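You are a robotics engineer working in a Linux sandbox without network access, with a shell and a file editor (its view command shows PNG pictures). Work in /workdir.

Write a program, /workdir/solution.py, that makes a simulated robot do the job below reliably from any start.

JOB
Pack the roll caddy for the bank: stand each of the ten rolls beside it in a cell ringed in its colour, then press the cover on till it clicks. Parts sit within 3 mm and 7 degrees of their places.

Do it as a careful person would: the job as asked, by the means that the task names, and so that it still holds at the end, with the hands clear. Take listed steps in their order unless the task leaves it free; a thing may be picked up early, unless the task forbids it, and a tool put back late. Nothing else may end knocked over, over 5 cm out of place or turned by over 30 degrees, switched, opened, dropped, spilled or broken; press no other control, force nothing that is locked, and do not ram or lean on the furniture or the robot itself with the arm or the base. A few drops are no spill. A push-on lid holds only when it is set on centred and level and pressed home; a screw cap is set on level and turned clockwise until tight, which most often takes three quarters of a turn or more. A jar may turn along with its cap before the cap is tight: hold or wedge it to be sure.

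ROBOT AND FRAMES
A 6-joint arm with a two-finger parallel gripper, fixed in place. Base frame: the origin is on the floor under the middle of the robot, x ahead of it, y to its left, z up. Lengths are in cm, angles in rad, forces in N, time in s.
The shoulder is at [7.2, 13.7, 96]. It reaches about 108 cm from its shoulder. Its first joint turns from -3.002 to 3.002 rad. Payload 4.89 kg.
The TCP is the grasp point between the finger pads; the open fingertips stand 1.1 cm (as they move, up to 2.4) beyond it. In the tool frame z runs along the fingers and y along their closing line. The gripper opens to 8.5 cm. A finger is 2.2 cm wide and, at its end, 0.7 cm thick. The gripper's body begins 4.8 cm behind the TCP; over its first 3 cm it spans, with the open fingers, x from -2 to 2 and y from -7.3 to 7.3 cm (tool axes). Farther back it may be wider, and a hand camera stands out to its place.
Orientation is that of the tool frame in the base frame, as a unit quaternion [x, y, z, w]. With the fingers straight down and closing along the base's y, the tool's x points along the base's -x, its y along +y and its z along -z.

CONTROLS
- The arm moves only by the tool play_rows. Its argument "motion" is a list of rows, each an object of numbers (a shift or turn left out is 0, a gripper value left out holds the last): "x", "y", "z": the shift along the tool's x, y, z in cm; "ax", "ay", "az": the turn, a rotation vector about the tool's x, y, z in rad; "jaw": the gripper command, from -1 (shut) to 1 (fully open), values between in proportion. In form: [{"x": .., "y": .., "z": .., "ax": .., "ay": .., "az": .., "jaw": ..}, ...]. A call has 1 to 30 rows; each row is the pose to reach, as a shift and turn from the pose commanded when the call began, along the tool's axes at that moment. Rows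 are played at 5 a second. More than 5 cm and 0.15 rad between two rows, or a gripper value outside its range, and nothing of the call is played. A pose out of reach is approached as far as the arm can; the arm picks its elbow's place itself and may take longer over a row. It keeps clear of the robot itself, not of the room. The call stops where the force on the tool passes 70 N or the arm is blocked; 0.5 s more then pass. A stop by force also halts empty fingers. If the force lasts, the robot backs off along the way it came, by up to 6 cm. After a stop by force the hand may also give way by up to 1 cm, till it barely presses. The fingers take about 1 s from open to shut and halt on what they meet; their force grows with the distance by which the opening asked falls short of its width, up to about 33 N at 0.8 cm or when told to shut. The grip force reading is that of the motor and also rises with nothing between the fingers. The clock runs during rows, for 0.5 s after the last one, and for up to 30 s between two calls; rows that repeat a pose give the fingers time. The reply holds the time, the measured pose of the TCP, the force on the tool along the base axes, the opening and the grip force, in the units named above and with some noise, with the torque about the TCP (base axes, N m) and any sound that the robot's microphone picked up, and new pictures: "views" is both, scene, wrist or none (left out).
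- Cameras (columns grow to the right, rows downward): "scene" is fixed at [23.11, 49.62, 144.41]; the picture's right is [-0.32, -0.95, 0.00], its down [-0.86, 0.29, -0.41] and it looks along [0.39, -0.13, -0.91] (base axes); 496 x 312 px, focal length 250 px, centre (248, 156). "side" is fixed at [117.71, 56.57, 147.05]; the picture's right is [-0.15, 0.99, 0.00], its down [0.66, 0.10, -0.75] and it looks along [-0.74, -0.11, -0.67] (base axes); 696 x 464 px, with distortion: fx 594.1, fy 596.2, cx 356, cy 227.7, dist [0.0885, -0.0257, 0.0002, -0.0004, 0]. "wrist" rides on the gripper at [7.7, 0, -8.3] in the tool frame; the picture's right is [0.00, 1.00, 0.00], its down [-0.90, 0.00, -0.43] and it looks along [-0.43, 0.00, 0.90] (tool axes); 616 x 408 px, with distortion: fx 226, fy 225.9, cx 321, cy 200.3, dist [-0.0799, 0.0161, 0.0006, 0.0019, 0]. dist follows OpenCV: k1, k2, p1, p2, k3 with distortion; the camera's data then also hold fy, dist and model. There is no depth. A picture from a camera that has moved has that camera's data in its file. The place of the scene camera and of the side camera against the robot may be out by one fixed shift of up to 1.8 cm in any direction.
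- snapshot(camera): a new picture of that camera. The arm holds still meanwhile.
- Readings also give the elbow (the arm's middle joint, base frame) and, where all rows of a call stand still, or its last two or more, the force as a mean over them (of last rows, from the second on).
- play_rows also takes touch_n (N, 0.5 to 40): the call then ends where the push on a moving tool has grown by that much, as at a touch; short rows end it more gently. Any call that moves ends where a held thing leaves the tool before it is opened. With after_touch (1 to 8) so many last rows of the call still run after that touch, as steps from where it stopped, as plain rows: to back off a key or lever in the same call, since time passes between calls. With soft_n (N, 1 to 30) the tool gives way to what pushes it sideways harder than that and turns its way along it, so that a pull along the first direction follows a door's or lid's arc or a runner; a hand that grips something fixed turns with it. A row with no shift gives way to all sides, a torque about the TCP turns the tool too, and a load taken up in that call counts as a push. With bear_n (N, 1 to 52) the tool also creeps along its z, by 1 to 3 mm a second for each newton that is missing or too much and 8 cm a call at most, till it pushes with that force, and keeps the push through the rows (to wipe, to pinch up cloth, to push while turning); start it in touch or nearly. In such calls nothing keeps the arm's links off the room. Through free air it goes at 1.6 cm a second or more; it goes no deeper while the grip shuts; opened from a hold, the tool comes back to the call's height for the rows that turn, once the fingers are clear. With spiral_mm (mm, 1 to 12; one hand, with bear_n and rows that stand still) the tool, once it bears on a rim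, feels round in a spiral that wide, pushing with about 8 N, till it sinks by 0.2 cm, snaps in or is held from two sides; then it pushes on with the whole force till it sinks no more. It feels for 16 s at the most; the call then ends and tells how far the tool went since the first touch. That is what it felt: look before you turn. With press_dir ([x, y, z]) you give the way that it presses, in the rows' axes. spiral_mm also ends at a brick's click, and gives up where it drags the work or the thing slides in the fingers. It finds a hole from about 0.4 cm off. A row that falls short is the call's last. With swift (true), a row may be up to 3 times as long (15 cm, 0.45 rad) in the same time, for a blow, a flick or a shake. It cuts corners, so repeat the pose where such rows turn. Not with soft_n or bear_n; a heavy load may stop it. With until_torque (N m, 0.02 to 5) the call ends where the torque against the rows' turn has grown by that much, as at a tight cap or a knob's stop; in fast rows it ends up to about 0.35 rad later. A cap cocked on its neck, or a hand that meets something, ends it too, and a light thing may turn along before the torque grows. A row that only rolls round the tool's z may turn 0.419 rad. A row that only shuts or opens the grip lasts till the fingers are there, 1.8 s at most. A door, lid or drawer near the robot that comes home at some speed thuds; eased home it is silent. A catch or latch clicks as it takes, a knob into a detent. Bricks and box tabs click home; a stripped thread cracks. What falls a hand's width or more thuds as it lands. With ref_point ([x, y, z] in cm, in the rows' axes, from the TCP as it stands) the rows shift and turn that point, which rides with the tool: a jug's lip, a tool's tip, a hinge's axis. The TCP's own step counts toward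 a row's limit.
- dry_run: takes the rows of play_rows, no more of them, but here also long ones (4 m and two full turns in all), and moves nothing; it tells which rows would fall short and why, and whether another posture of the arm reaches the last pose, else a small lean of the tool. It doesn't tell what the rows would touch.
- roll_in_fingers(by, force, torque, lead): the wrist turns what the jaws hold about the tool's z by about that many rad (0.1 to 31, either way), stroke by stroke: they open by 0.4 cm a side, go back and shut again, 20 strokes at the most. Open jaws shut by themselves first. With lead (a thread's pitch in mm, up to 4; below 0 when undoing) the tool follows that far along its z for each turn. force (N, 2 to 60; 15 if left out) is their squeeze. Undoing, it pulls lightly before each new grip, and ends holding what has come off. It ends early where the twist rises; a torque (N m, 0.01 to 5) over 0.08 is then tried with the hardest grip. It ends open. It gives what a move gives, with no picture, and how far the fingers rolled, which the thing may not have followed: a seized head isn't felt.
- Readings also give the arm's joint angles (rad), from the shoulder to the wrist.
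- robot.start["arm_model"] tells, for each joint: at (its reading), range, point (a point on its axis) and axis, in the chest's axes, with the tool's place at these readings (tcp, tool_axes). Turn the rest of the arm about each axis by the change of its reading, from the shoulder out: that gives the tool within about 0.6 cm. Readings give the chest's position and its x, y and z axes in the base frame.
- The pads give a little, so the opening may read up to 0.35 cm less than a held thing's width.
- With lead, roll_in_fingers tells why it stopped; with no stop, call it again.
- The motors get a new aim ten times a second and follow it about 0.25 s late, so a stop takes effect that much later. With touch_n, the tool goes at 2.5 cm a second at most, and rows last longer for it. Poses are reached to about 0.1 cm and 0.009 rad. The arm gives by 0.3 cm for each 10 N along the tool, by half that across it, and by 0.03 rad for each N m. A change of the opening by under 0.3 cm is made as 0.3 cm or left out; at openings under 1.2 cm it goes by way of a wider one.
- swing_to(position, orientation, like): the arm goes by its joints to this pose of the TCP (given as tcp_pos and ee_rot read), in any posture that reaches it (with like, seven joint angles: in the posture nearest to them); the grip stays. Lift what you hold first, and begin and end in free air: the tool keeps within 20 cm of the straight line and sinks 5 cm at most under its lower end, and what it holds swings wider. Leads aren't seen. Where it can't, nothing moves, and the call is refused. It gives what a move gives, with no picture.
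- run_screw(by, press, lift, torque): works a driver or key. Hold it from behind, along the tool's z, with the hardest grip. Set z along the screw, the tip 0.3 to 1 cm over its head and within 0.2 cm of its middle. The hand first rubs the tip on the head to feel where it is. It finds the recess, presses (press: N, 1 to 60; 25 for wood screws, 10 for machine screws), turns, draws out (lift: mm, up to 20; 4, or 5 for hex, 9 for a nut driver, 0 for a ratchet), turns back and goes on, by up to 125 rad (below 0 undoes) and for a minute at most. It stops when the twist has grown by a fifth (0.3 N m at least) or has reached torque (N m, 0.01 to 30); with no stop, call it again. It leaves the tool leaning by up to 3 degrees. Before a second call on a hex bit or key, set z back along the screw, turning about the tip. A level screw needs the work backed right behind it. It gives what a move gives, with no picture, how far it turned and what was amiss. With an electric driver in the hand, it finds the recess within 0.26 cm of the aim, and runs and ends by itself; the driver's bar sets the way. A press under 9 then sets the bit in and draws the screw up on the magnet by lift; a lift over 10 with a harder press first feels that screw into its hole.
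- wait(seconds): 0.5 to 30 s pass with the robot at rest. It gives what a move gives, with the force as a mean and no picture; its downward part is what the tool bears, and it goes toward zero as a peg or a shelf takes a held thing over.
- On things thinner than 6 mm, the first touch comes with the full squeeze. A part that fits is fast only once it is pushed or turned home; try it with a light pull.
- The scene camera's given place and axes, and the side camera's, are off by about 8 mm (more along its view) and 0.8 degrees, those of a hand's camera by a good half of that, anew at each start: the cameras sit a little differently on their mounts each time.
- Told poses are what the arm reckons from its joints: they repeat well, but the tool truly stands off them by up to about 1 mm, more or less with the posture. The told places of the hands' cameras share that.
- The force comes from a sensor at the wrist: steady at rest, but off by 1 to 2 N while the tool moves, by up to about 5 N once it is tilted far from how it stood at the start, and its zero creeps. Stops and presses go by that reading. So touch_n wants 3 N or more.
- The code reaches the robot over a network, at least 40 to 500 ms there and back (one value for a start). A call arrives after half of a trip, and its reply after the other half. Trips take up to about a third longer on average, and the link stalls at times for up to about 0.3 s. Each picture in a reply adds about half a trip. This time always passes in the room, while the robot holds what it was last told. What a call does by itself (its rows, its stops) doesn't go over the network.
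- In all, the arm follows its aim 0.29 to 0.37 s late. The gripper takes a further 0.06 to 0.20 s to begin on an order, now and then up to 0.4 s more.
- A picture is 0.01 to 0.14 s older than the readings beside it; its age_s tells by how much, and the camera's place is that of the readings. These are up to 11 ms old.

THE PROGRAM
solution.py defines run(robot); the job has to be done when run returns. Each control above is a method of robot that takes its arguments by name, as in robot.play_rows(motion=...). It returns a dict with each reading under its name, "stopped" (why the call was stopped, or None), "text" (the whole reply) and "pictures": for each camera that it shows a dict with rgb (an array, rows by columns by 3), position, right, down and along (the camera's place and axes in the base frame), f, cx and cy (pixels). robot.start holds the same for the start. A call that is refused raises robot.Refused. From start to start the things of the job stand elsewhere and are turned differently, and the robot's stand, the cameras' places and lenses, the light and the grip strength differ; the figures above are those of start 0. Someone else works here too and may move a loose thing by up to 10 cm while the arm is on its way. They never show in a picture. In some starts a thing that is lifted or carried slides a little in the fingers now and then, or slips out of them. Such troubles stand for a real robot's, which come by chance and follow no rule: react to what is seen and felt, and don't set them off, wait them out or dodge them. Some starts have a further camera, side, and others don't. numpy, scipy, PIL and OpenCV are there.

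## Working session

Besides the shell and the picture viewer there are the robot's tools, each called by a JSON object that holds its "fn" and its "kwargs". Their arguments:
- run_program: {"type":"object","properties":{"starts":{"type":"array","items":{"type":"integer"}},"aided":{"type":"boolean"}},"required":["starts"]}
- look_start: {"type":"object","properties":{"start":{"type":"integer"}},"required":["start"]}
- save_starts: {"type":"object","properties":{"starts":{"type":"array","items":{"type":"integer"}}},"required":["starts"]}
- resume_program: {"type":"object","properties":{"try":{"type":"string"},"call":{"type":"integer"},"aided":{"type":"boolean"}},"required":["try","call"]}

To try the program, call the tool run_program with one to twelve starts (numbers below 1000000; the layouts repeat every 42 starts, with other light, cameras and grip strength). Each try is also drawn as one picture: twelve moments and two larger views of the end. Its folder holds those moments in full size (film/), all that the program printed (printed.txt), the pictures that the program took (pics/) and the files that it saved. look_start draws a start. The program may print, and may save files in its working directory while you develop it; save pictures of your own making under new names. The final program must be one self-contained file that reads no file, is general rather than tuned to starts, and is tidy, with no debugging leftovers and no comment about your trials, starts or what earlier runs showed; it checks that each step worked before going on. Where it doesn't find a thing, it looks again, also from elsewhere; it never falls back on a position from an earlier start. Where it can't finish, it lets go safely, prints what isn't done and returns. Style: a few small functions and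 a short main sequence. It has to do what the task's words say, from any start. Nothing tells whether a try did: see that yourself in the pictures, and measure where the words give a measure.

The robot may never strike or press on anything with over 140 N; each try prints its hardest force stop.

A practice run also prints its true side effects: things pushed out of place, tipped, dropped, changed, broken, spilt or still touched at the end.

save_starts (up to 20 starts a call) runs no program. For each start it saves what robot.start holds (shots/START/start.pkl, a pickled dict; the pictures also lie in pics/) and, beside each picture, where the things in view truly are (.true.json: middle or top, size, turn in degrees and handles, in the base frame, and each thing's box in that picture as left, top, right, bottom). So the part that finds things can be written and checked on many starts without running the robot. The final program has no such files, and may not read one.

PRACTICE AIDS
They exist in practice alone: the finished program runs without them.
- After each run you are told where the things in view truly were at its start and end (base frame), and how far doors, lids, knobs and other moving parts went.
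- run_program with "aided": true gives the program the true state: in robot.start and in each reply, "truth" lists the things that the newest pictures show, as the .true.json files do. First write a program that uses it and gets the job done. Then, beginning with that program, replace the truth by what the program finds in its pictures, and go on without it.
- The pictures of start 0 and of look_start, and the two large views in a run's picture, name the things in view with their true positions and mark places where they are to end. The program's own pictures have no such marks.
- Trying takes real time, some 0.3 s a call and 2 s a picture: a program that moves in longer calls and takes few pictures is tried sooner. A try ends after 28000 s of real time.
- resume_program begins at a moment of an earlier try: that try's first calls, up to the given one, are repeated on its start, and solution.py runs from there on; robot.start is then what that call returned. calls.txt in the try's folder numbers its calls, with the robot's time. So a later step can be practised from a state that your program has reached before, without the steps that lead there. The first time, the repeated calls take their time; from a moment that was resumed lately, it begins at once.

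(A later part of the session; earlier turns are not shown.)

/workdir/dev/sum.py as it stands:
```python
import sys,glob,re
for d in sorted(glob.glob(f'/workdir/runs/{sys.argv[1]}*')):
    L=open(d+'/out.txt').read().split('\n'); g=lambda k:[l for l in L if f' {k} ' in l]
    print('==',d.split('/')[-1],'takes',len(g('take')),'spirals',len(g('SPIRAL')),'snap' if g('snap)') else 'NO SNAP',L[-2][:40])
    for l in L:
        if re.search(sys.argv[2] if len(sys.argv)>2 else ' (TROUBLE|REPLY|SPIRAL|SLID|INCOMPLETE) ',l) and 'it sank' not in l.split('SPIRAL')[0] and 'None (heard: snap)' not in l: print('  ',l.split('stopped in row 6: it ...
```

{"fn": "run_program", "kwargs": {"starts": [13,14,15,16,17,18,19,20,21,41]}}

```text
start 13: the program ran to its end; ended at 730 s after 257 calls; force stops 0; side effects: none; picture: runs/011_start13/film.png
truly, at the start (base frame, cm): roll caddy middle [62.6, 66.7, 77.8], turned -44.0 degrees; red coin roll middle [55.0, 80.8, 79.9], turned -72.0 degrees; red coin roll middle [44.8, 70.3, 79.9], turned -134.0 degrees; blue coin roll middle [73.9, 50.7, 77.5], turned -127.0 degrees; blue coin roll middle [71.3, 47.2, 77.5], turned -127.0 degrees; blue coin roll middle [68.7, 43.7, 77.5], turned -127.0 degrees; blue coin roll middle [66.0, 40.1, 77.5], turned -127.0 degrees; green coin roll middle [44.8, 86.1, 79.4], turned 18.0 degrees; green coin roll middle [44.8, 75.3, 79.4], turned 135.0 degrees; orange coin roll middle [32.2, 74.7, 79.6], turned 32.0 degrees; orange coin roll middle [37.3, 88.8, 79.6], turned 47.0 degrees; caddy cover middle [53.4, 58.6, 80.6], turned -41.0 degrees; roll rest middle [70.0, 45.4, 76.4], turned -37.0 degrees
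truly, at the end (base frame, cm): roll caddy middle [62.6, 66.7, 77.8], turned -44.0 degrees; red coin roll middle [58.3, 73.9, 80.7], turned -76.0 degrees; red coin roll middle [55.3, 70.8, 80.7], turned -178.0 degrees; blue coin roll middle [61.2, 71.0, 80.8], turned 45.0 degrees; blue coin roll middle [58.2, 68.0, 80.8], turned 46.0 degrees; blue coin roll middle [61.1, 65.2, 80.8], turned 19.0 degrees; blue coin roll middle [64.1, 68.2, 80.8], turned 16.0 degrees; green coin roll middle [64.2, 62.3, 80.2], turned -6.0 degrees; green coin roll middle [67.0, 65.3, 80.2], turned 121.0 degrees; orange coin roll middle [70.0, 62.5, 80.4], turned 58.0 degrees; orange coin roll middle [67.2, 59.4, 80.4], turned -27.0 degrees; caddy cover middle [62.6, 66.7, 82.8], turned -44.0 degrees; index card middle [75.3, 69.7, 76.0], turned -45.0 degrees; nickel middle [65.3, 80.3, 76.5], turned 55.0 degrees; tube cap middle [80.5, 80.8, 84.3], turned -45.0 degrees; tube cap middle [76.7, 84.5, 84.3], turned -45.0 degrees

start 14: the program ran to its end; ended at 626 s after 272 calls; force stops 0; side effects: none; picture: runs/011_start14/film.png
truly, at the start (base frame, cm): roll caddy middle [54.9, 59.2, 77.8], turned -43.0 degrees; red coin roll middle [28.2, 78.8, 79.9], turned 50.0 degrees; red coin roll middle [38.8, 65.1, 79.9], turned 13.0 degrees; blue coin roll middle [67.6, 44.1, 77.5], turned -137.0 degrees; blue coin roll middle [64.4, 41.1, 77.5], turned -137.0 degrees; blue coin roll middle [61.1, 38.1, 77.5], turned -137.0 degrees; blue coin roll middle [57.9, 35.1, 77.5], turned -137.0 degrees; green coin roll middle [24.3, 73.8, 79.4], turned 73.0 degrees; green coin roll middle [41.6, 70.1, 79.4], turned -77.0 degrees; orange coin roll middle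 [40.1, 81.4, 79.6], turned 159.0 degrees; orange coin roll middle [32.2, 72.6, 79.6], turned -100.0 degrees; caddy cover middle [46.7, 48.5, 80.6], turned -47.0 degrees
truly, at the end (base frame, cm): roll caddy middle [54.9, 59.2, 77.8], turned -43.0 degrees; red coin roll middle [47.5, 63.3, 80.7], turned 38.0 degrees; red coin roll middle [50.4, 66.4, 80.7], turned 10.0 degrees; blue coin roll middle [56.4, 60.8, 80.8], turned 147.0 degrees; blue coin roll middle [53.5, 57.7, 80.8], turned 18.0 degrees; blue coin roll middle [53.4, 63.6, 80.8], turned 87.0 degrees; blue coin roll middle [50.5, 60.5, 80.8], turned -32.0 degrees; green coin roll middle [56.5, 55.0, 80.2], turned 41.0 degrees; green coin roll middle [59.3, 57.9, 80.2], turned 74.0 degrees; orange coin roll middle [62.4, 55.3, 80.4], turned 132.0 degrees; orange coin roll middle [59.4, 52.2, 80.4], turned -153.0 degrees; caddy cover middle [54.9, 59.2, 82.8], turned -43.0 degrees; nickel middle [58.3, 73.3, 76.5], turned 55.0 degrees; index card middle [68.2, 62.6, 76.0], turned -45.0 degrees; nickel middle [56.4, 75.2, 76.5], turned 5.0 degrees; tube cap middle [69.7, 77.4, 84.3], turned -45.0 degrees
the load slipped out of the fingers

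start 15: the program ran to its end; ended at 697 s after 287 calls; force stops 0; side effects: none; picture: runs/011_start15/film.png
truly, at the start (base frame, cm): roll caddy middle [65.9, 64.5, 77.8], turned -45.0 degrees; red coin roll middle [39.6, 71.9, 79.9], turned -160.0 degrees; red coin roll middle [50.9, 76.1, 79.9], turned -31.0 degrees; blue coin roll middle [80.4, 53.6, 77.5], turned -137.0 degrees; blue coin roll middle [77.1, 50.6, 77.5], turned -137.0 degrees; blue coin roll middle [73.9, 47.6, 77.5], turned -137.0 degrees; blue coin roll middle [70.6, 44.6, 77.5], turned -137.0 degrees; green coin roll middle [43.7, 74.3, 79.4], turned 41.0 degrees; green coin roll middle [56.7, 77.7, 79.4], turned -92.0 degrees; orange coin roll middle [40.6, 66.4, 79.6], turned 114.0 degrees; orange coin roll middle [48.2, 66.7, 79.6], turned 21.0 degrees; caddy cover middle [56.7, 55.3, 80.6], turned -45.0 degrees; roll rest middle [75.5, 49.1, 76.4], turned -47.0 degrees
truly, at the end (base frame, cm): roll caddy middle [65.9, 64.5, 77.8], turned -45.0 degrees; red coin roll middle [58.6, 68.7, 80.7], turned -175.0 degrees; red coin roll middle [61.6, 71.8, 80.7], turned -35.0 degrees; blue coin roll middle [67.4, 66.0, 80.8], turned 55.0 degrees; blue coin roll middle [61.5, 66.0, 80.8], turned -34.0 degrees; blue coin roll middle [64.5, 68.8, 80.8], turned 85.0 degrees; blue coin roll middle [64.4, 63.0, 80.8], turned 15.0 degrees; green coin roll middle [70.3, 63.1, 80.2], turned 26.0 degrees; green coin roll middle [67.3, 60.1, 80.2], turned -107.0 degrees; orange coin roll middle [70.2, 57.3, 80.4], turned 59.0 degrees; orange coin roll middle [73.3, 60.2, 80.4], turned -4.0 degrees; caddy cover middle [65.9, 64.5, 82.8], turned -45.0 degrees;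 nickel middle [68.9, 76.8, 76.5], turned 55.0 degrees; index card middle [78.8, 66.1, 76.0], turned -45.0 degrees; tube cap middle [80.3, 81.0, 84.3], turned -45.0 degrees; nickel middle [67.0, 78.7, 76.5], turned 5.0 degrees

start 16: the program ran to its end; ended at 602 s after 257 calls; force stops 0; side effects: none; picture: runs/011_start16/film.png
truly, at the start (base frame, cm): roll caddy middle [58.6, 64.6, 77.8], turned -46.0 degrees; red coin roll middle [35.1, 71.1, 79.9], turned -118.0 degrees; red coin roll middle [42.2, 72.1, 79.9], turned 3.0 degrees; blue coin roll middle [73.8, 50.2, 77.5], turned -148.0 degrees; blue coin roll middle [70.0, 47.8, 77.5], turned -148.0 degrees; blue coin roll middle [66.3, 45.5, 77.5], turned -148.0 degrees; blue coin roll middle [62.6, 43.1, 77.5], turned -148.0 degrees; green coin roll middle [30.1, 74.6, 79.4], turned -168.0 degrees; green coin roll middle [47.5, 78.0, 79.4], turned 121.0 degrees; orange coin roll middle [37.1, 66.2, 79.6], turned -36.0 degrees; orange coin roll middle [44.4, 82.8, 79.6], turned -99.0 degrees; caddy cover middle [46.7, 55.8, 80.6], turned -43.0 degrees
truly, at the end (base frame, cm): roll caddy middle [58.6, 64.6, 77.8], turned -46.0 degrees; red coin roll middle [54.4, 72.0, 80.7], turned -133.0 degrees; red coin roll middle [51.4, 69.0, 80.7], turned -2.0 degrees; blue coin roll middle [57.0, 63.2, 80.8], turned 15.0 degrees; blue coin roll middle [60.0, 66.1, 80.8], turned 14.0 degrees; blue coin roll middle [54.2, 66.2, 80.8], turned -46.0 degrees; blue coin roll middle [57.2, 69.0, 80.8], turned 44.0 degrees; green coin roll middle [63.0, 63.1, 80.2], turned 140.0 degrees; green coin roll middle [60.0, 60.2, 80.2], turned 105.0 degrees; orange coin roll middle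 [65.9, 60.3, 80.4], turned -63.0 degrees; orange coin roll middle [62.8, 57.3, 80.4], turned -165.0 degrees; caddy cover middle [58.6, 64.6, 82.8], turned -46.0 degrees; nickel middle [61.8, 76.8, 76.5], turned 55.0 degrees; tube cap middle [73.2, 81.0, 84.3], turned -45.0 degrees; index card middle [71.8, 66.1, 76.0], turned -45.0 degrees; nickel middle [59.9, 78.7, 76.5], turned 5.0 degrees
the load slipped out of the fingers

start 17: the program ran to its end; ended at 631 s after 274 calls; force stops 0; side effects: none; picture: runs/011_start17/film.png
truly, at the start (base frame, cm): roll caddy middle [65.9, 64.5, 77.8], turned -45.0 degrees; red coin roll middle [38.9, 76.4, 79.9], turned -134.0 degrees; red coin roll middle [50.0, 74.1, 79.9], turned 37.0 degrees; blue coin roll middle [81.8, 50.2, 77.5], turned -152.0 degrees; blue coin roll middle [77.9, 48.1, 77.5], turned -152.0 degrees; blue coin roll middle [74.0, 46.0, 77.5], turned -152.0 degrees; blue coin roll middle [70.1, 43.9, 77.5], turned -152.0 degrees; green coin roll middle [42.1, 62.9, 79.4], turned -86.0 degrees; green coin roll middle [55.4, 81.2, 79.4], turned -73.0 degrees; orange coin roll middle [45.9, 76.4, 79.6], turned -45.0 degrees; orange coin roll middle [46.0, 87.1, 79.6], turned 32.0 degrees; caddy cover middle [57.4, 55.9, 80.6], turned -45.0 degrees
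truly, at the end (base frame, cm): roll caddy middle [65.9, 64.5, 77.8], turned -45.0 degrees; red coin roll middle [61.6, 71.8, 80.7], turned -150.0 degrees; red coin roll middle [58.6, 68.9, 80.7], turned 32.0 degrees; blue coin roll middle [67.4, 66.0, 80.8], turned 56.0 degrees; blue coin roll middle [64.3, 63.0, 80.8], turned 15.0 degrees; blue coin roll middle [61.5, 65.9, 80.8], turned -35.0 degrees; blue coin roll middle [64.5, 68.9, 80.8], turned 85.0 degrees; green coin roll middle [70.3, 63.2, 80.2], turned -101.0 degrees; green coin roll middle [67.3, 60.2, 80.2], turned -88.0 degrees; orange coin roll middle [70.2, 57.2, 80.4], turned -70.0 degrees; orange coin roll middle [73.2, 60.3, 80.4], turned 40.0 degrees; caddy cover middle [65.9, 64.5, 82.8], turned -45.0 degrees; nickel middle [68.9, 76.8, 76.5], turned 55.0 degrees; index card middle [78.8, 66.1, 76.0], turned -45.0 degrees; nickel middle [67.0, 78.7, 76.5], turned 5.0 degrees; tube cap middle [80.3, 81.0, 84.3], turned -45.0 degrees
the load slipped out of the fingers
the cover is not clear in the pictures

start 18: the program ran to its end; ended at 576 s after 238 calls; force stops 0; side effects: none; picture: runs/011_start18/film.png
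truly, at the start (base frame, cm): roll caddy middle [53.3, 75.6, 77.8], turned -44.0 degrees; red coin roll middle [35.1, 88.0, 79.9], turned 96.0 degrees; red coin roll middle [38.0, 84.2, 79.9], turned 146.0 degrees; blue coin roll middle [69.8, 58.2, 77.5], turned -136.0 degrees; blue coin roll middle [66.6, 55.2, 77.5], turned -136.0 degrees; blue coin roll middle [63.5, 52.1, 77.5], turned -136.0 degrees; blue coin roll middle [60.3, 49.1, 77.5], turned -136.0 degrees; green coin roll middle [27.8, 82.3, 79.4], turned -65.0 degrees; green coin roll middle [40.7, 95.0, 79.4], turned 87.0 degrees; orange coin roll middle [32.7, 80.3, 79.6], turned 101.0 degrees; orange coin roll middle [29.7, 93.6, 79.6], turned 115.0 degrees; caddy cover middle [44.5, 67.1, 80.6], turned -50.0 degrees
truly, at the end (base frame, cm): roll caddy middle [53.3, 75.7, 77.8], turned -44.0 degrees; red coin roll middle [46.0, 79.9, 80.7], turned 62.0 degrees; red coin roll middle [48.9, 82.9, 80.7], turned 142.0 degrees; blue coin roll middle [51.8, 74.1, 80.8], turned 137.0 degrees; blue coin roll middle [54.7, 77.2, 80.8], turned 16.0 degrees; blue coin roll middle [51.8, 80.0, 80.8], turned 47.0 degrees; blue coin roll middle [48.8, 77.0, 80.8], turned 76.0 degrees; green coin roll middle [54.8, 71.3, 80.2], turned -89.0 degrees; green coin roll middle [57.8, 74.4, 80.2], turned 65.0 degrees; orange coin roll middle [57.9, 68.5, 80.4], turned 47.0 degrees; orange coin roll middle [60.7, 71.5, 80.4], turned 31.0 degrees; caddy cover middle [53.3, 75.7, 82.8], turned -44.0 degrees; nickel middle [58.3, 87.4, 76.5], turned 55.0 degrees; nickel middle [56.4, 89.3, 76.5], turned 5.0 degrees; coin tray middle [57.6, 90.2, 77.3], turned -45.0 degrees; nickel middle [54.4, 91.2, 76.5], turned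 -45.0 degrees

start 19: the program ran to its end; ended at 512 s after 232 calls; force stops 0; side effects: none; picture: runs/011_start19/film.png
truly, at the start (base frame, cm): roll caddy middle [50.7, 64.2, 77.8], turned -47.0 degrees; red coin roll middle [19.5, 74.5, 79.9], turned 173.0 degrees; red coin roll middle [37.3, 72.5, 79.9], turned 4.0 degrees; blue coin roll middle [62.3, 48.6, 77.5], turned -131.0 degrees; blue coin roll middle [59.4, 45.3, 77.5], turned -131.0 degrees; blue coin roll middle [56.5, 42.0, 77.5], turned -131.0 degrees; blue coin roll middle [53.6, 38.7, 77.5], turned -131.0 degrees; green coin roll middle [28.1, 77.5, 79.4], turned 55.0 degrees; green coin roll middle [42.1, 77.1, 79.4], turned 5.0 degrees; orange coin roll middle [33.8, 68.0, 79.6], turned -120.0 degrees; orange coin roll middle [35.4, 81.4, 79.6], turned 0.0 degrees; caddy cover middle [42.7, 53.9, 80.6], turned -49.0 degrees
truly, at the end (base frame, cm): roll caddy middle [50.7, 64.2, 77.8], turned -47.0 degrees; red coin roll middle [46.7, 71.7, 80.7], turned 156.0 degrees; red coin roll middle [43.6, 68.8, 80.7], turned -3.0 degrees; blue coin roll middle [49.2, 62.8, 80.8], turned 123.0 degrees; blue coin roll middle [49.3, 68.7, 80.8], turned 43.0 degrees; blue coin roll middle [46.3, 65.8, 80.8], turned 73.0 degrees; blue coin roll middle [52.2, 65.7, 80.8], turned 13.0 degrees; green coin roll middle [52.0, 59.8, 80.2], turned 38.0 degrees; green coin roll middle [55.1, 62.7, 80.2], turned -12.0 degrees; orange coin roll middle [57.8, 59.7, 80.4], turned -97.0 degrees; orange coin roll middle [54.8, 56.8, 80.4], turned -67.0 degrees; caddy cover middle [50.7, 64.2, 82.8], turned -46.0 degrees; nickel middle [54.7, 76.8, 76.5], turned 55.0 degrees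; nickel middle [52.8, 78.7, 76.5], turned 5.0 degrees; index card middle [64.7, 66.1, 76.0], turned -45.0 degrees; coin tray middle [54.1, 79.6, 77.3], turned -45.0 degrees

start 20: the program ran to its end; ended at 700 s after 296 calls; force stops 0; side effects: none; picture: runs/011_start20/film.png
truly, at the start (base frame, cm): roll caddy middle [65.7, 63.2, 77.8], turned -46.0 degrees; red coin roll middle [45.2, 73.8, 79.9], turned 8.0 degrees; red coin roll middle [46.9, 66.6, 79.9], turned -12.0 degrees; blue coin roll middle [78.0, 49.3, 77.5], turned -130.0 degrees; blue coin roll middle [75.2, 45.9, 77.5], turned -130.0 degrees; blue coin roll middle [72.3, 42.5, 77.5], turned -130.0 degrees; blue coin roll middle [69.5, 39.2, 77.5], turned -130.0 degrees; green coin roll middle [41.2, 81.8, 79.4], turned 91.0 degrees; green coin roll middle [54.8, 78.1, 79.4], turned -94.0 degrees; orange coin roll middle [38.7, 75.7, 79.6], turned 177.0 degrees; orange coin roll middle [47.5, 81.1, 79.6], turned -78.0 degrees; caddy cover middle [55.3, 54.9, 80.6], turned -52.0 degrees
truly, at the end (base frame, cm): roll caddy middle [65.7, 63.2, 77.8], turned -46.0 degrees; red coin roll middle [61.5, 70.6, 80.7], turned 2.0 degrees; red coin roll middle [58.4, 67.7, 80.7], turned -18.0 degrees; blue coin roll middle [61.3, 64.6, 80.8], turned -36.0 degrees; blue coin roll middle [67.2, 64.6, 80.8], turned 54.0 degrees; blue coin roll middle [64.3, 67.6, 80.8], turned 84.0 degrees; blue coin roll middle [64.2, 61.7, 80.8], turned 14.0 degrees; green coin roll middle [70.1, 61.8, 80.2], turned 65.0 degrees; green coin roll middle [67.0, 58.8, 80.2], turned -110.0 degrees; orange coin roll middle [72.9, 58.8, 80.4], turned -159.0 degrees; orange coin roll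 middle [69.9, 55.9, 80.4], turned -144.0 degrees; caddy cover middle [65.7, 63.2, 82.8], turned -46.0 degrees; nickel middle [68.8, 76.8, 76.5], turned 55.0 degrees; index card middle [78.8, 66.1, 76.0], turned -45.0 degrees; nickel middle [66.9, 78.7, 76.5], turned 5.0 degrees; tube cap middle [80.2, 81.0, 84.3], turned -45.0 degrees
the fingers missed the blue roll

start 21: the program ran to its end; ended at 578 s after 242 calls; force stops 0; side effects: none; picture: runs/011_start21/film.png
truly, at the start (base frame, cm): roll caddy middle [55.3, 68.0, 77.8], turned -45.0 degrees; red coin roll middle [36.2, 79.3, 79.9], turned 171.0 degrees; red coin roll middle [35.7, 72.4, 79.9], turned 14.0 degrees; blue coin roll middle [68.0, 52.4, 77.5], turned -132.0 degrees; blue coin roll middle [65.0, 49.1, 77.5], turned -132.0 degrees; blue coin roll middle [62.0, 45.9, 77.5], turned -132.0 degrees; blue coin roll middle [59.1, 42.6, 77.5], turned -132.0 degrees; green coin roll middle [36.7, 66.3, 79.4], turned -38.0 degrees; green coin roll middle [46.0, 80.8, 79.4], turned -106.0 degrees; orange coin roll middle [29.7, 78.7, 79.6], turned 46.0 degrees; orange coin roll middle [41.3, 87.0, 79.6], turned -19.0 degrees; caddy cover middle [47.8, 58.4, 80.6], turned -46.0 degrees
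truly, at the end (base frame, cm): roll caddy middle [55.3, 68.0, 77.8], turned -45.0 degrees; red coin roll middle [51.0, 75.3, 80.7], turned 166.0 degrees; red coin roll middle [48.0, 72.4, 80.7], turned 9.0 degrees; blue coin roll middle [53.7, 66.6, 80.8], turned 15.0 degrees; blue coin roll middle [53.8, 72.4, 80.8], turned 75.0 degrees; blue coin roll middle [56.8, 69.5, 80.8], turned 145.0 degrees; blue coin roll middle [50.9, 69.5, 80.8], turned -36.0 degrees; green coin roll middle [56.8, 63.6, 80.2], turned -123.0 degrees; green coin roll middle [59.7, 66.6, 80.2], turned -121.0 degrees; orange coin roll middle [62.6, 63.7, 80.4], turned -9.0 degrees; orange coin roll middle [59.7, 60.7, 80.4], turned -95.0 degrees; caddy cover middle [55.3, 68.0, 82.8], turned -45.0 degrees; nickel middle [58.3, 80.3, 76.5], turned 55.0 degrees; index card middle [68.2, 69.7, 76.0], turned -45.0 degrees; nickel middle [56.4, 82.2, 76.5], turned 5.0 degrees; tube cap middle [69.7, 84.5, 84.3], turned -45.0 degrees
the load slipped out of the fingers

start 41: the program ran to its end; ended at 872 s after 357 calls; force stops 0; side effects: none; picture: runs/011_start41/film.png
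truly, at the start (base frame, cm): roll caddy middle [69.0, 59.2, 77.8], turned -45.0 degrees; red coin roll middle [50.4, 71.1, 79.9], turned 153.0 degrees; red coin roll middle [47.2, 63.8, 79.9], turned -14.0 degrees; blue coin roll middle [81.6, 46.5, 77.5], turned -121.0 degrees; blue coin roll middle [79.3, 42.8, 77.5], turned -121.0 degrees; blue coin roll middle [77.1, 39.0, 77.5], turned -121.0 degrees; blue coin roll middle [74.8, 35.2, 77.5], turned -121.0 degrees; green coin roll middle [41.3, 70.5, 79.4], turned 150.0 degrees; green coin roll middle [56.8, 77.4, 79.4], turned -78.0 degrees; orange coin roll middle [48.0, 75.4, 79.6], turned 23.0 degrees; orange coin roll middle [52.6, 80.7, 79.6], turned -114.0 degrees; caddy cover middle [58.9, 51.0, 80.6], turned -41.0 degrees
truly, at the end (base frame, cm): roll caddy middle [69.0, 59.2, 77.8], turned -45.0 degrees; red coin roll middle [61.7, 63.6, 80.7], turned 147.0 degrees; red coin roll middle [64.7, 66.5, 80.7], turned -19.0 degrees; blue coin roll middle [64.6, 60.6, 80.8], turned -36.0 degrees; blue coin roll middle [70.5, 60.6, 80.8], turned 54.0 degrees; blue coin roll middle [67.6, 63.6, 80.8], turned 85.0 degrees; blue coin roll middle [67.5, 57.7, 80.8], turned 15.0 degrees; green coin roll middle [70.4, 54.8, 80.2], turned 102.0 degrees; green coin roll middle [73.4, 57.7, 80.2], turned -93.0 degrees; orange coin roll middle [76.2, 54.7, 80.4], turned 27.0 degrees; orange coin roll middle [73.3, 51.8, 80.4], turned -168.0 degrees; caddy cover middle [69.0, 59.2, 82.8], turned -45.0 degrees; nickel middle [72.4, 73.3, 76.5], turned 55.0 degrees; index card middle [82.4, 62.6, 76.0], turned -45.0 degrees; nickel middle [70.5, 75.2, 76.5], turned 5.0 degrees; tube cap middle [83.8, 77.4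, 84.3], turned -45.0 degrees
the load slipped out of the fingers
the load slipped out of the fingers
the load slipped out of the fingers
```

```bash
cd /workdir; python dev/sum.py 011
```

```text
== 011_start13 takes 12 spirals 2 snap 730 v62 c257 END 674.78
   380 v38 c139 SLID [ 0.22  0.04 -0.26] 0.03
   475 v43 c166 SPIRAL [ 0.5   0.21 -0.11] (1.40 -2.90 3.30) None
   719 v62 c252 SPIRAL [ 0.05 -0.02  0.12] (-0.40 -0.20 -0.30) 
== 011_start14 takes 12 spirals 1 snap 626 v74 c272 END 677.36
   92 v12 c39 REPLY stopped in row 7: the held thing left the tool; the commanded pose is now the measured one () (41.56 70.04 93.68) 0.00
   94 v12 c39 TROUBLE the load slipped out of the fingers
   102 v15 c45 INCOMPLETE 7 1
   156 v23 c70 INCOMPLETE 6 2
   213 v31 c95 INCOMPLETE 6 3
   269 v39 c121 INCOMPLETE 5 4
   362 v49 c158 SLID [-0.02  0.02  0.08] 0.10
   462 v59 c201 SLID [ 0.07  0.02 -0.17] 0.06
   517 v64 c223 SLID [ 0.22  0.02 -0.32] 0.02
   568 v69 c244 SLID [ 0.04  0.01 -0.17] 0.09
   619 v74 c268 SPIRAL [-0.01  0.02  0.7 ] (-0.60 1.20 0.00) 
== 011_start15 takes 13 spirals 1 snap 697 v72 c287 END 678.61
   121 v16 c52 INCOMPLETE 7 2
   136 v19 c58 INCOMPLETE 7 2
   689 v72 c282 SPIRAL [0.08 0.03 0.07] (-0.20 -0.70 0.50) 
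== 011_start16 takes 12 spirals 0 snap 602 v71 c257 END 639.40
   180 v22 c77 REPLY stopped in row 7: the held thing left the tool; the commanded pose is now the measured one (heard: thud) (37.15 66.27 94.08) 0.00
   182 v22 c77 TROUBLE the load slipped out of the fingers
   192 v25 c83 INCOMPLETE 6 3
   207 v28 c89 INCOMPLETE 6 3
   266 v36 c114 INCOMPLETE 5 4
   543 v66 c230 SLID [ 0.05 -0.01  0.16] 0.05
   584 v71 c249 SLID [-0.11 -0.05  0.56] 0.01
== 011_start17 takes 13 spirals 0 snap 631 v69 c274 END 633.34
   368 v43 c162 SLID [ 0.15 -0.03 -0.19] 0.05
   568 v61 c245 REPLY stopped in row 7: the held thing left the tool; the commanded pose is now the measured one () (57.30 55.68 96.27) 4.32
   572 v61 c246 TROUBLE the load slipped out of the fingers
   579 v64 c252 TROUBLE the cover is not clear in the pictures
== 011_start18 takes 11 spirals 2 snap 576 v58 c238 END 627.61
   131 v13 c46 SPIRAL [-0.04  0.04 -0.02] (-1.60 -1.00 6.20) None
   568 v58 c233 SPIRAL [0.02 0.1  0.11] (0.10 -1.00 0.70) 
== 011_start19 takes 11 spirals 0 snap 512 v58 c232 END 558.41
== 011_start20 takes 14 spirals 3 snap 700 v70 c296 END 710.03
   330 v38 c144 SPIRAL [ 0.15  0.09 -0.1 ] (-2.70 -1.00 4.10) 
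   364 v42 c160 TROUBLE the fingers missed the blue roll
   419 v47 c182 SPIRAL [-0.02  0.18 -0.08] (0.80 -1.90 3.50) 
   692 v70 c291 SPIRAL [0.02 0.04 0.16] (-1.70 -1.30 1.40) 
== 011_start21 takes 12 spirals 0 snap 578 v62 c242 END 602.33
   230 v27 c96 REPLY stopped in row 5: the held thing left the tool; the commanded pose is now the measured one () (35.66 72.34 91.44) 0.00
   232 v27 c96 TROUBLE the load slipped out of the fingers
   356 v42 c150 SLID [ 0.02 -0.01 -0.06] 0.08
   408 v47 c171 SLID [ 0.09  0.   -0.32] 0.12
== 011_start41 takes 18 spirals 0 snap 872 v89 c357 END 787.38
   96 v12 c39 REPLY stopped in row 5: the held thing left the tool; the commanded pose is now the measured one () (41.28 70.39 91.00) 0.00
   98 v12 c39 TROUBLE the load slipped out of the fingers
   106 v15 c45 INCOMPLETE 7 1
   140 v19 c58 REPLY stopped in row 5: the held thing left the tool; the commanded pose is now the measured one (heard: thud) (54.73 63.11 93.89) 0.00
   142 v19 c58 TROUBLE the load slipped out of the fingers
   211 v28 c89 REPLY stopped in row 7: the held thing left the tool; the commanded pose is now the measured one (heard: thud) (52.32 80.24 94.01) 0.00
   213 v28 c89 TROUBLE the load slipped out of the fingers
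   481 v57 c202 SLID [-0.03 -0.02  0.16] 0.06
   702 v75 c287 SLID [-0.14 -0.06  0.16] 0.08
```

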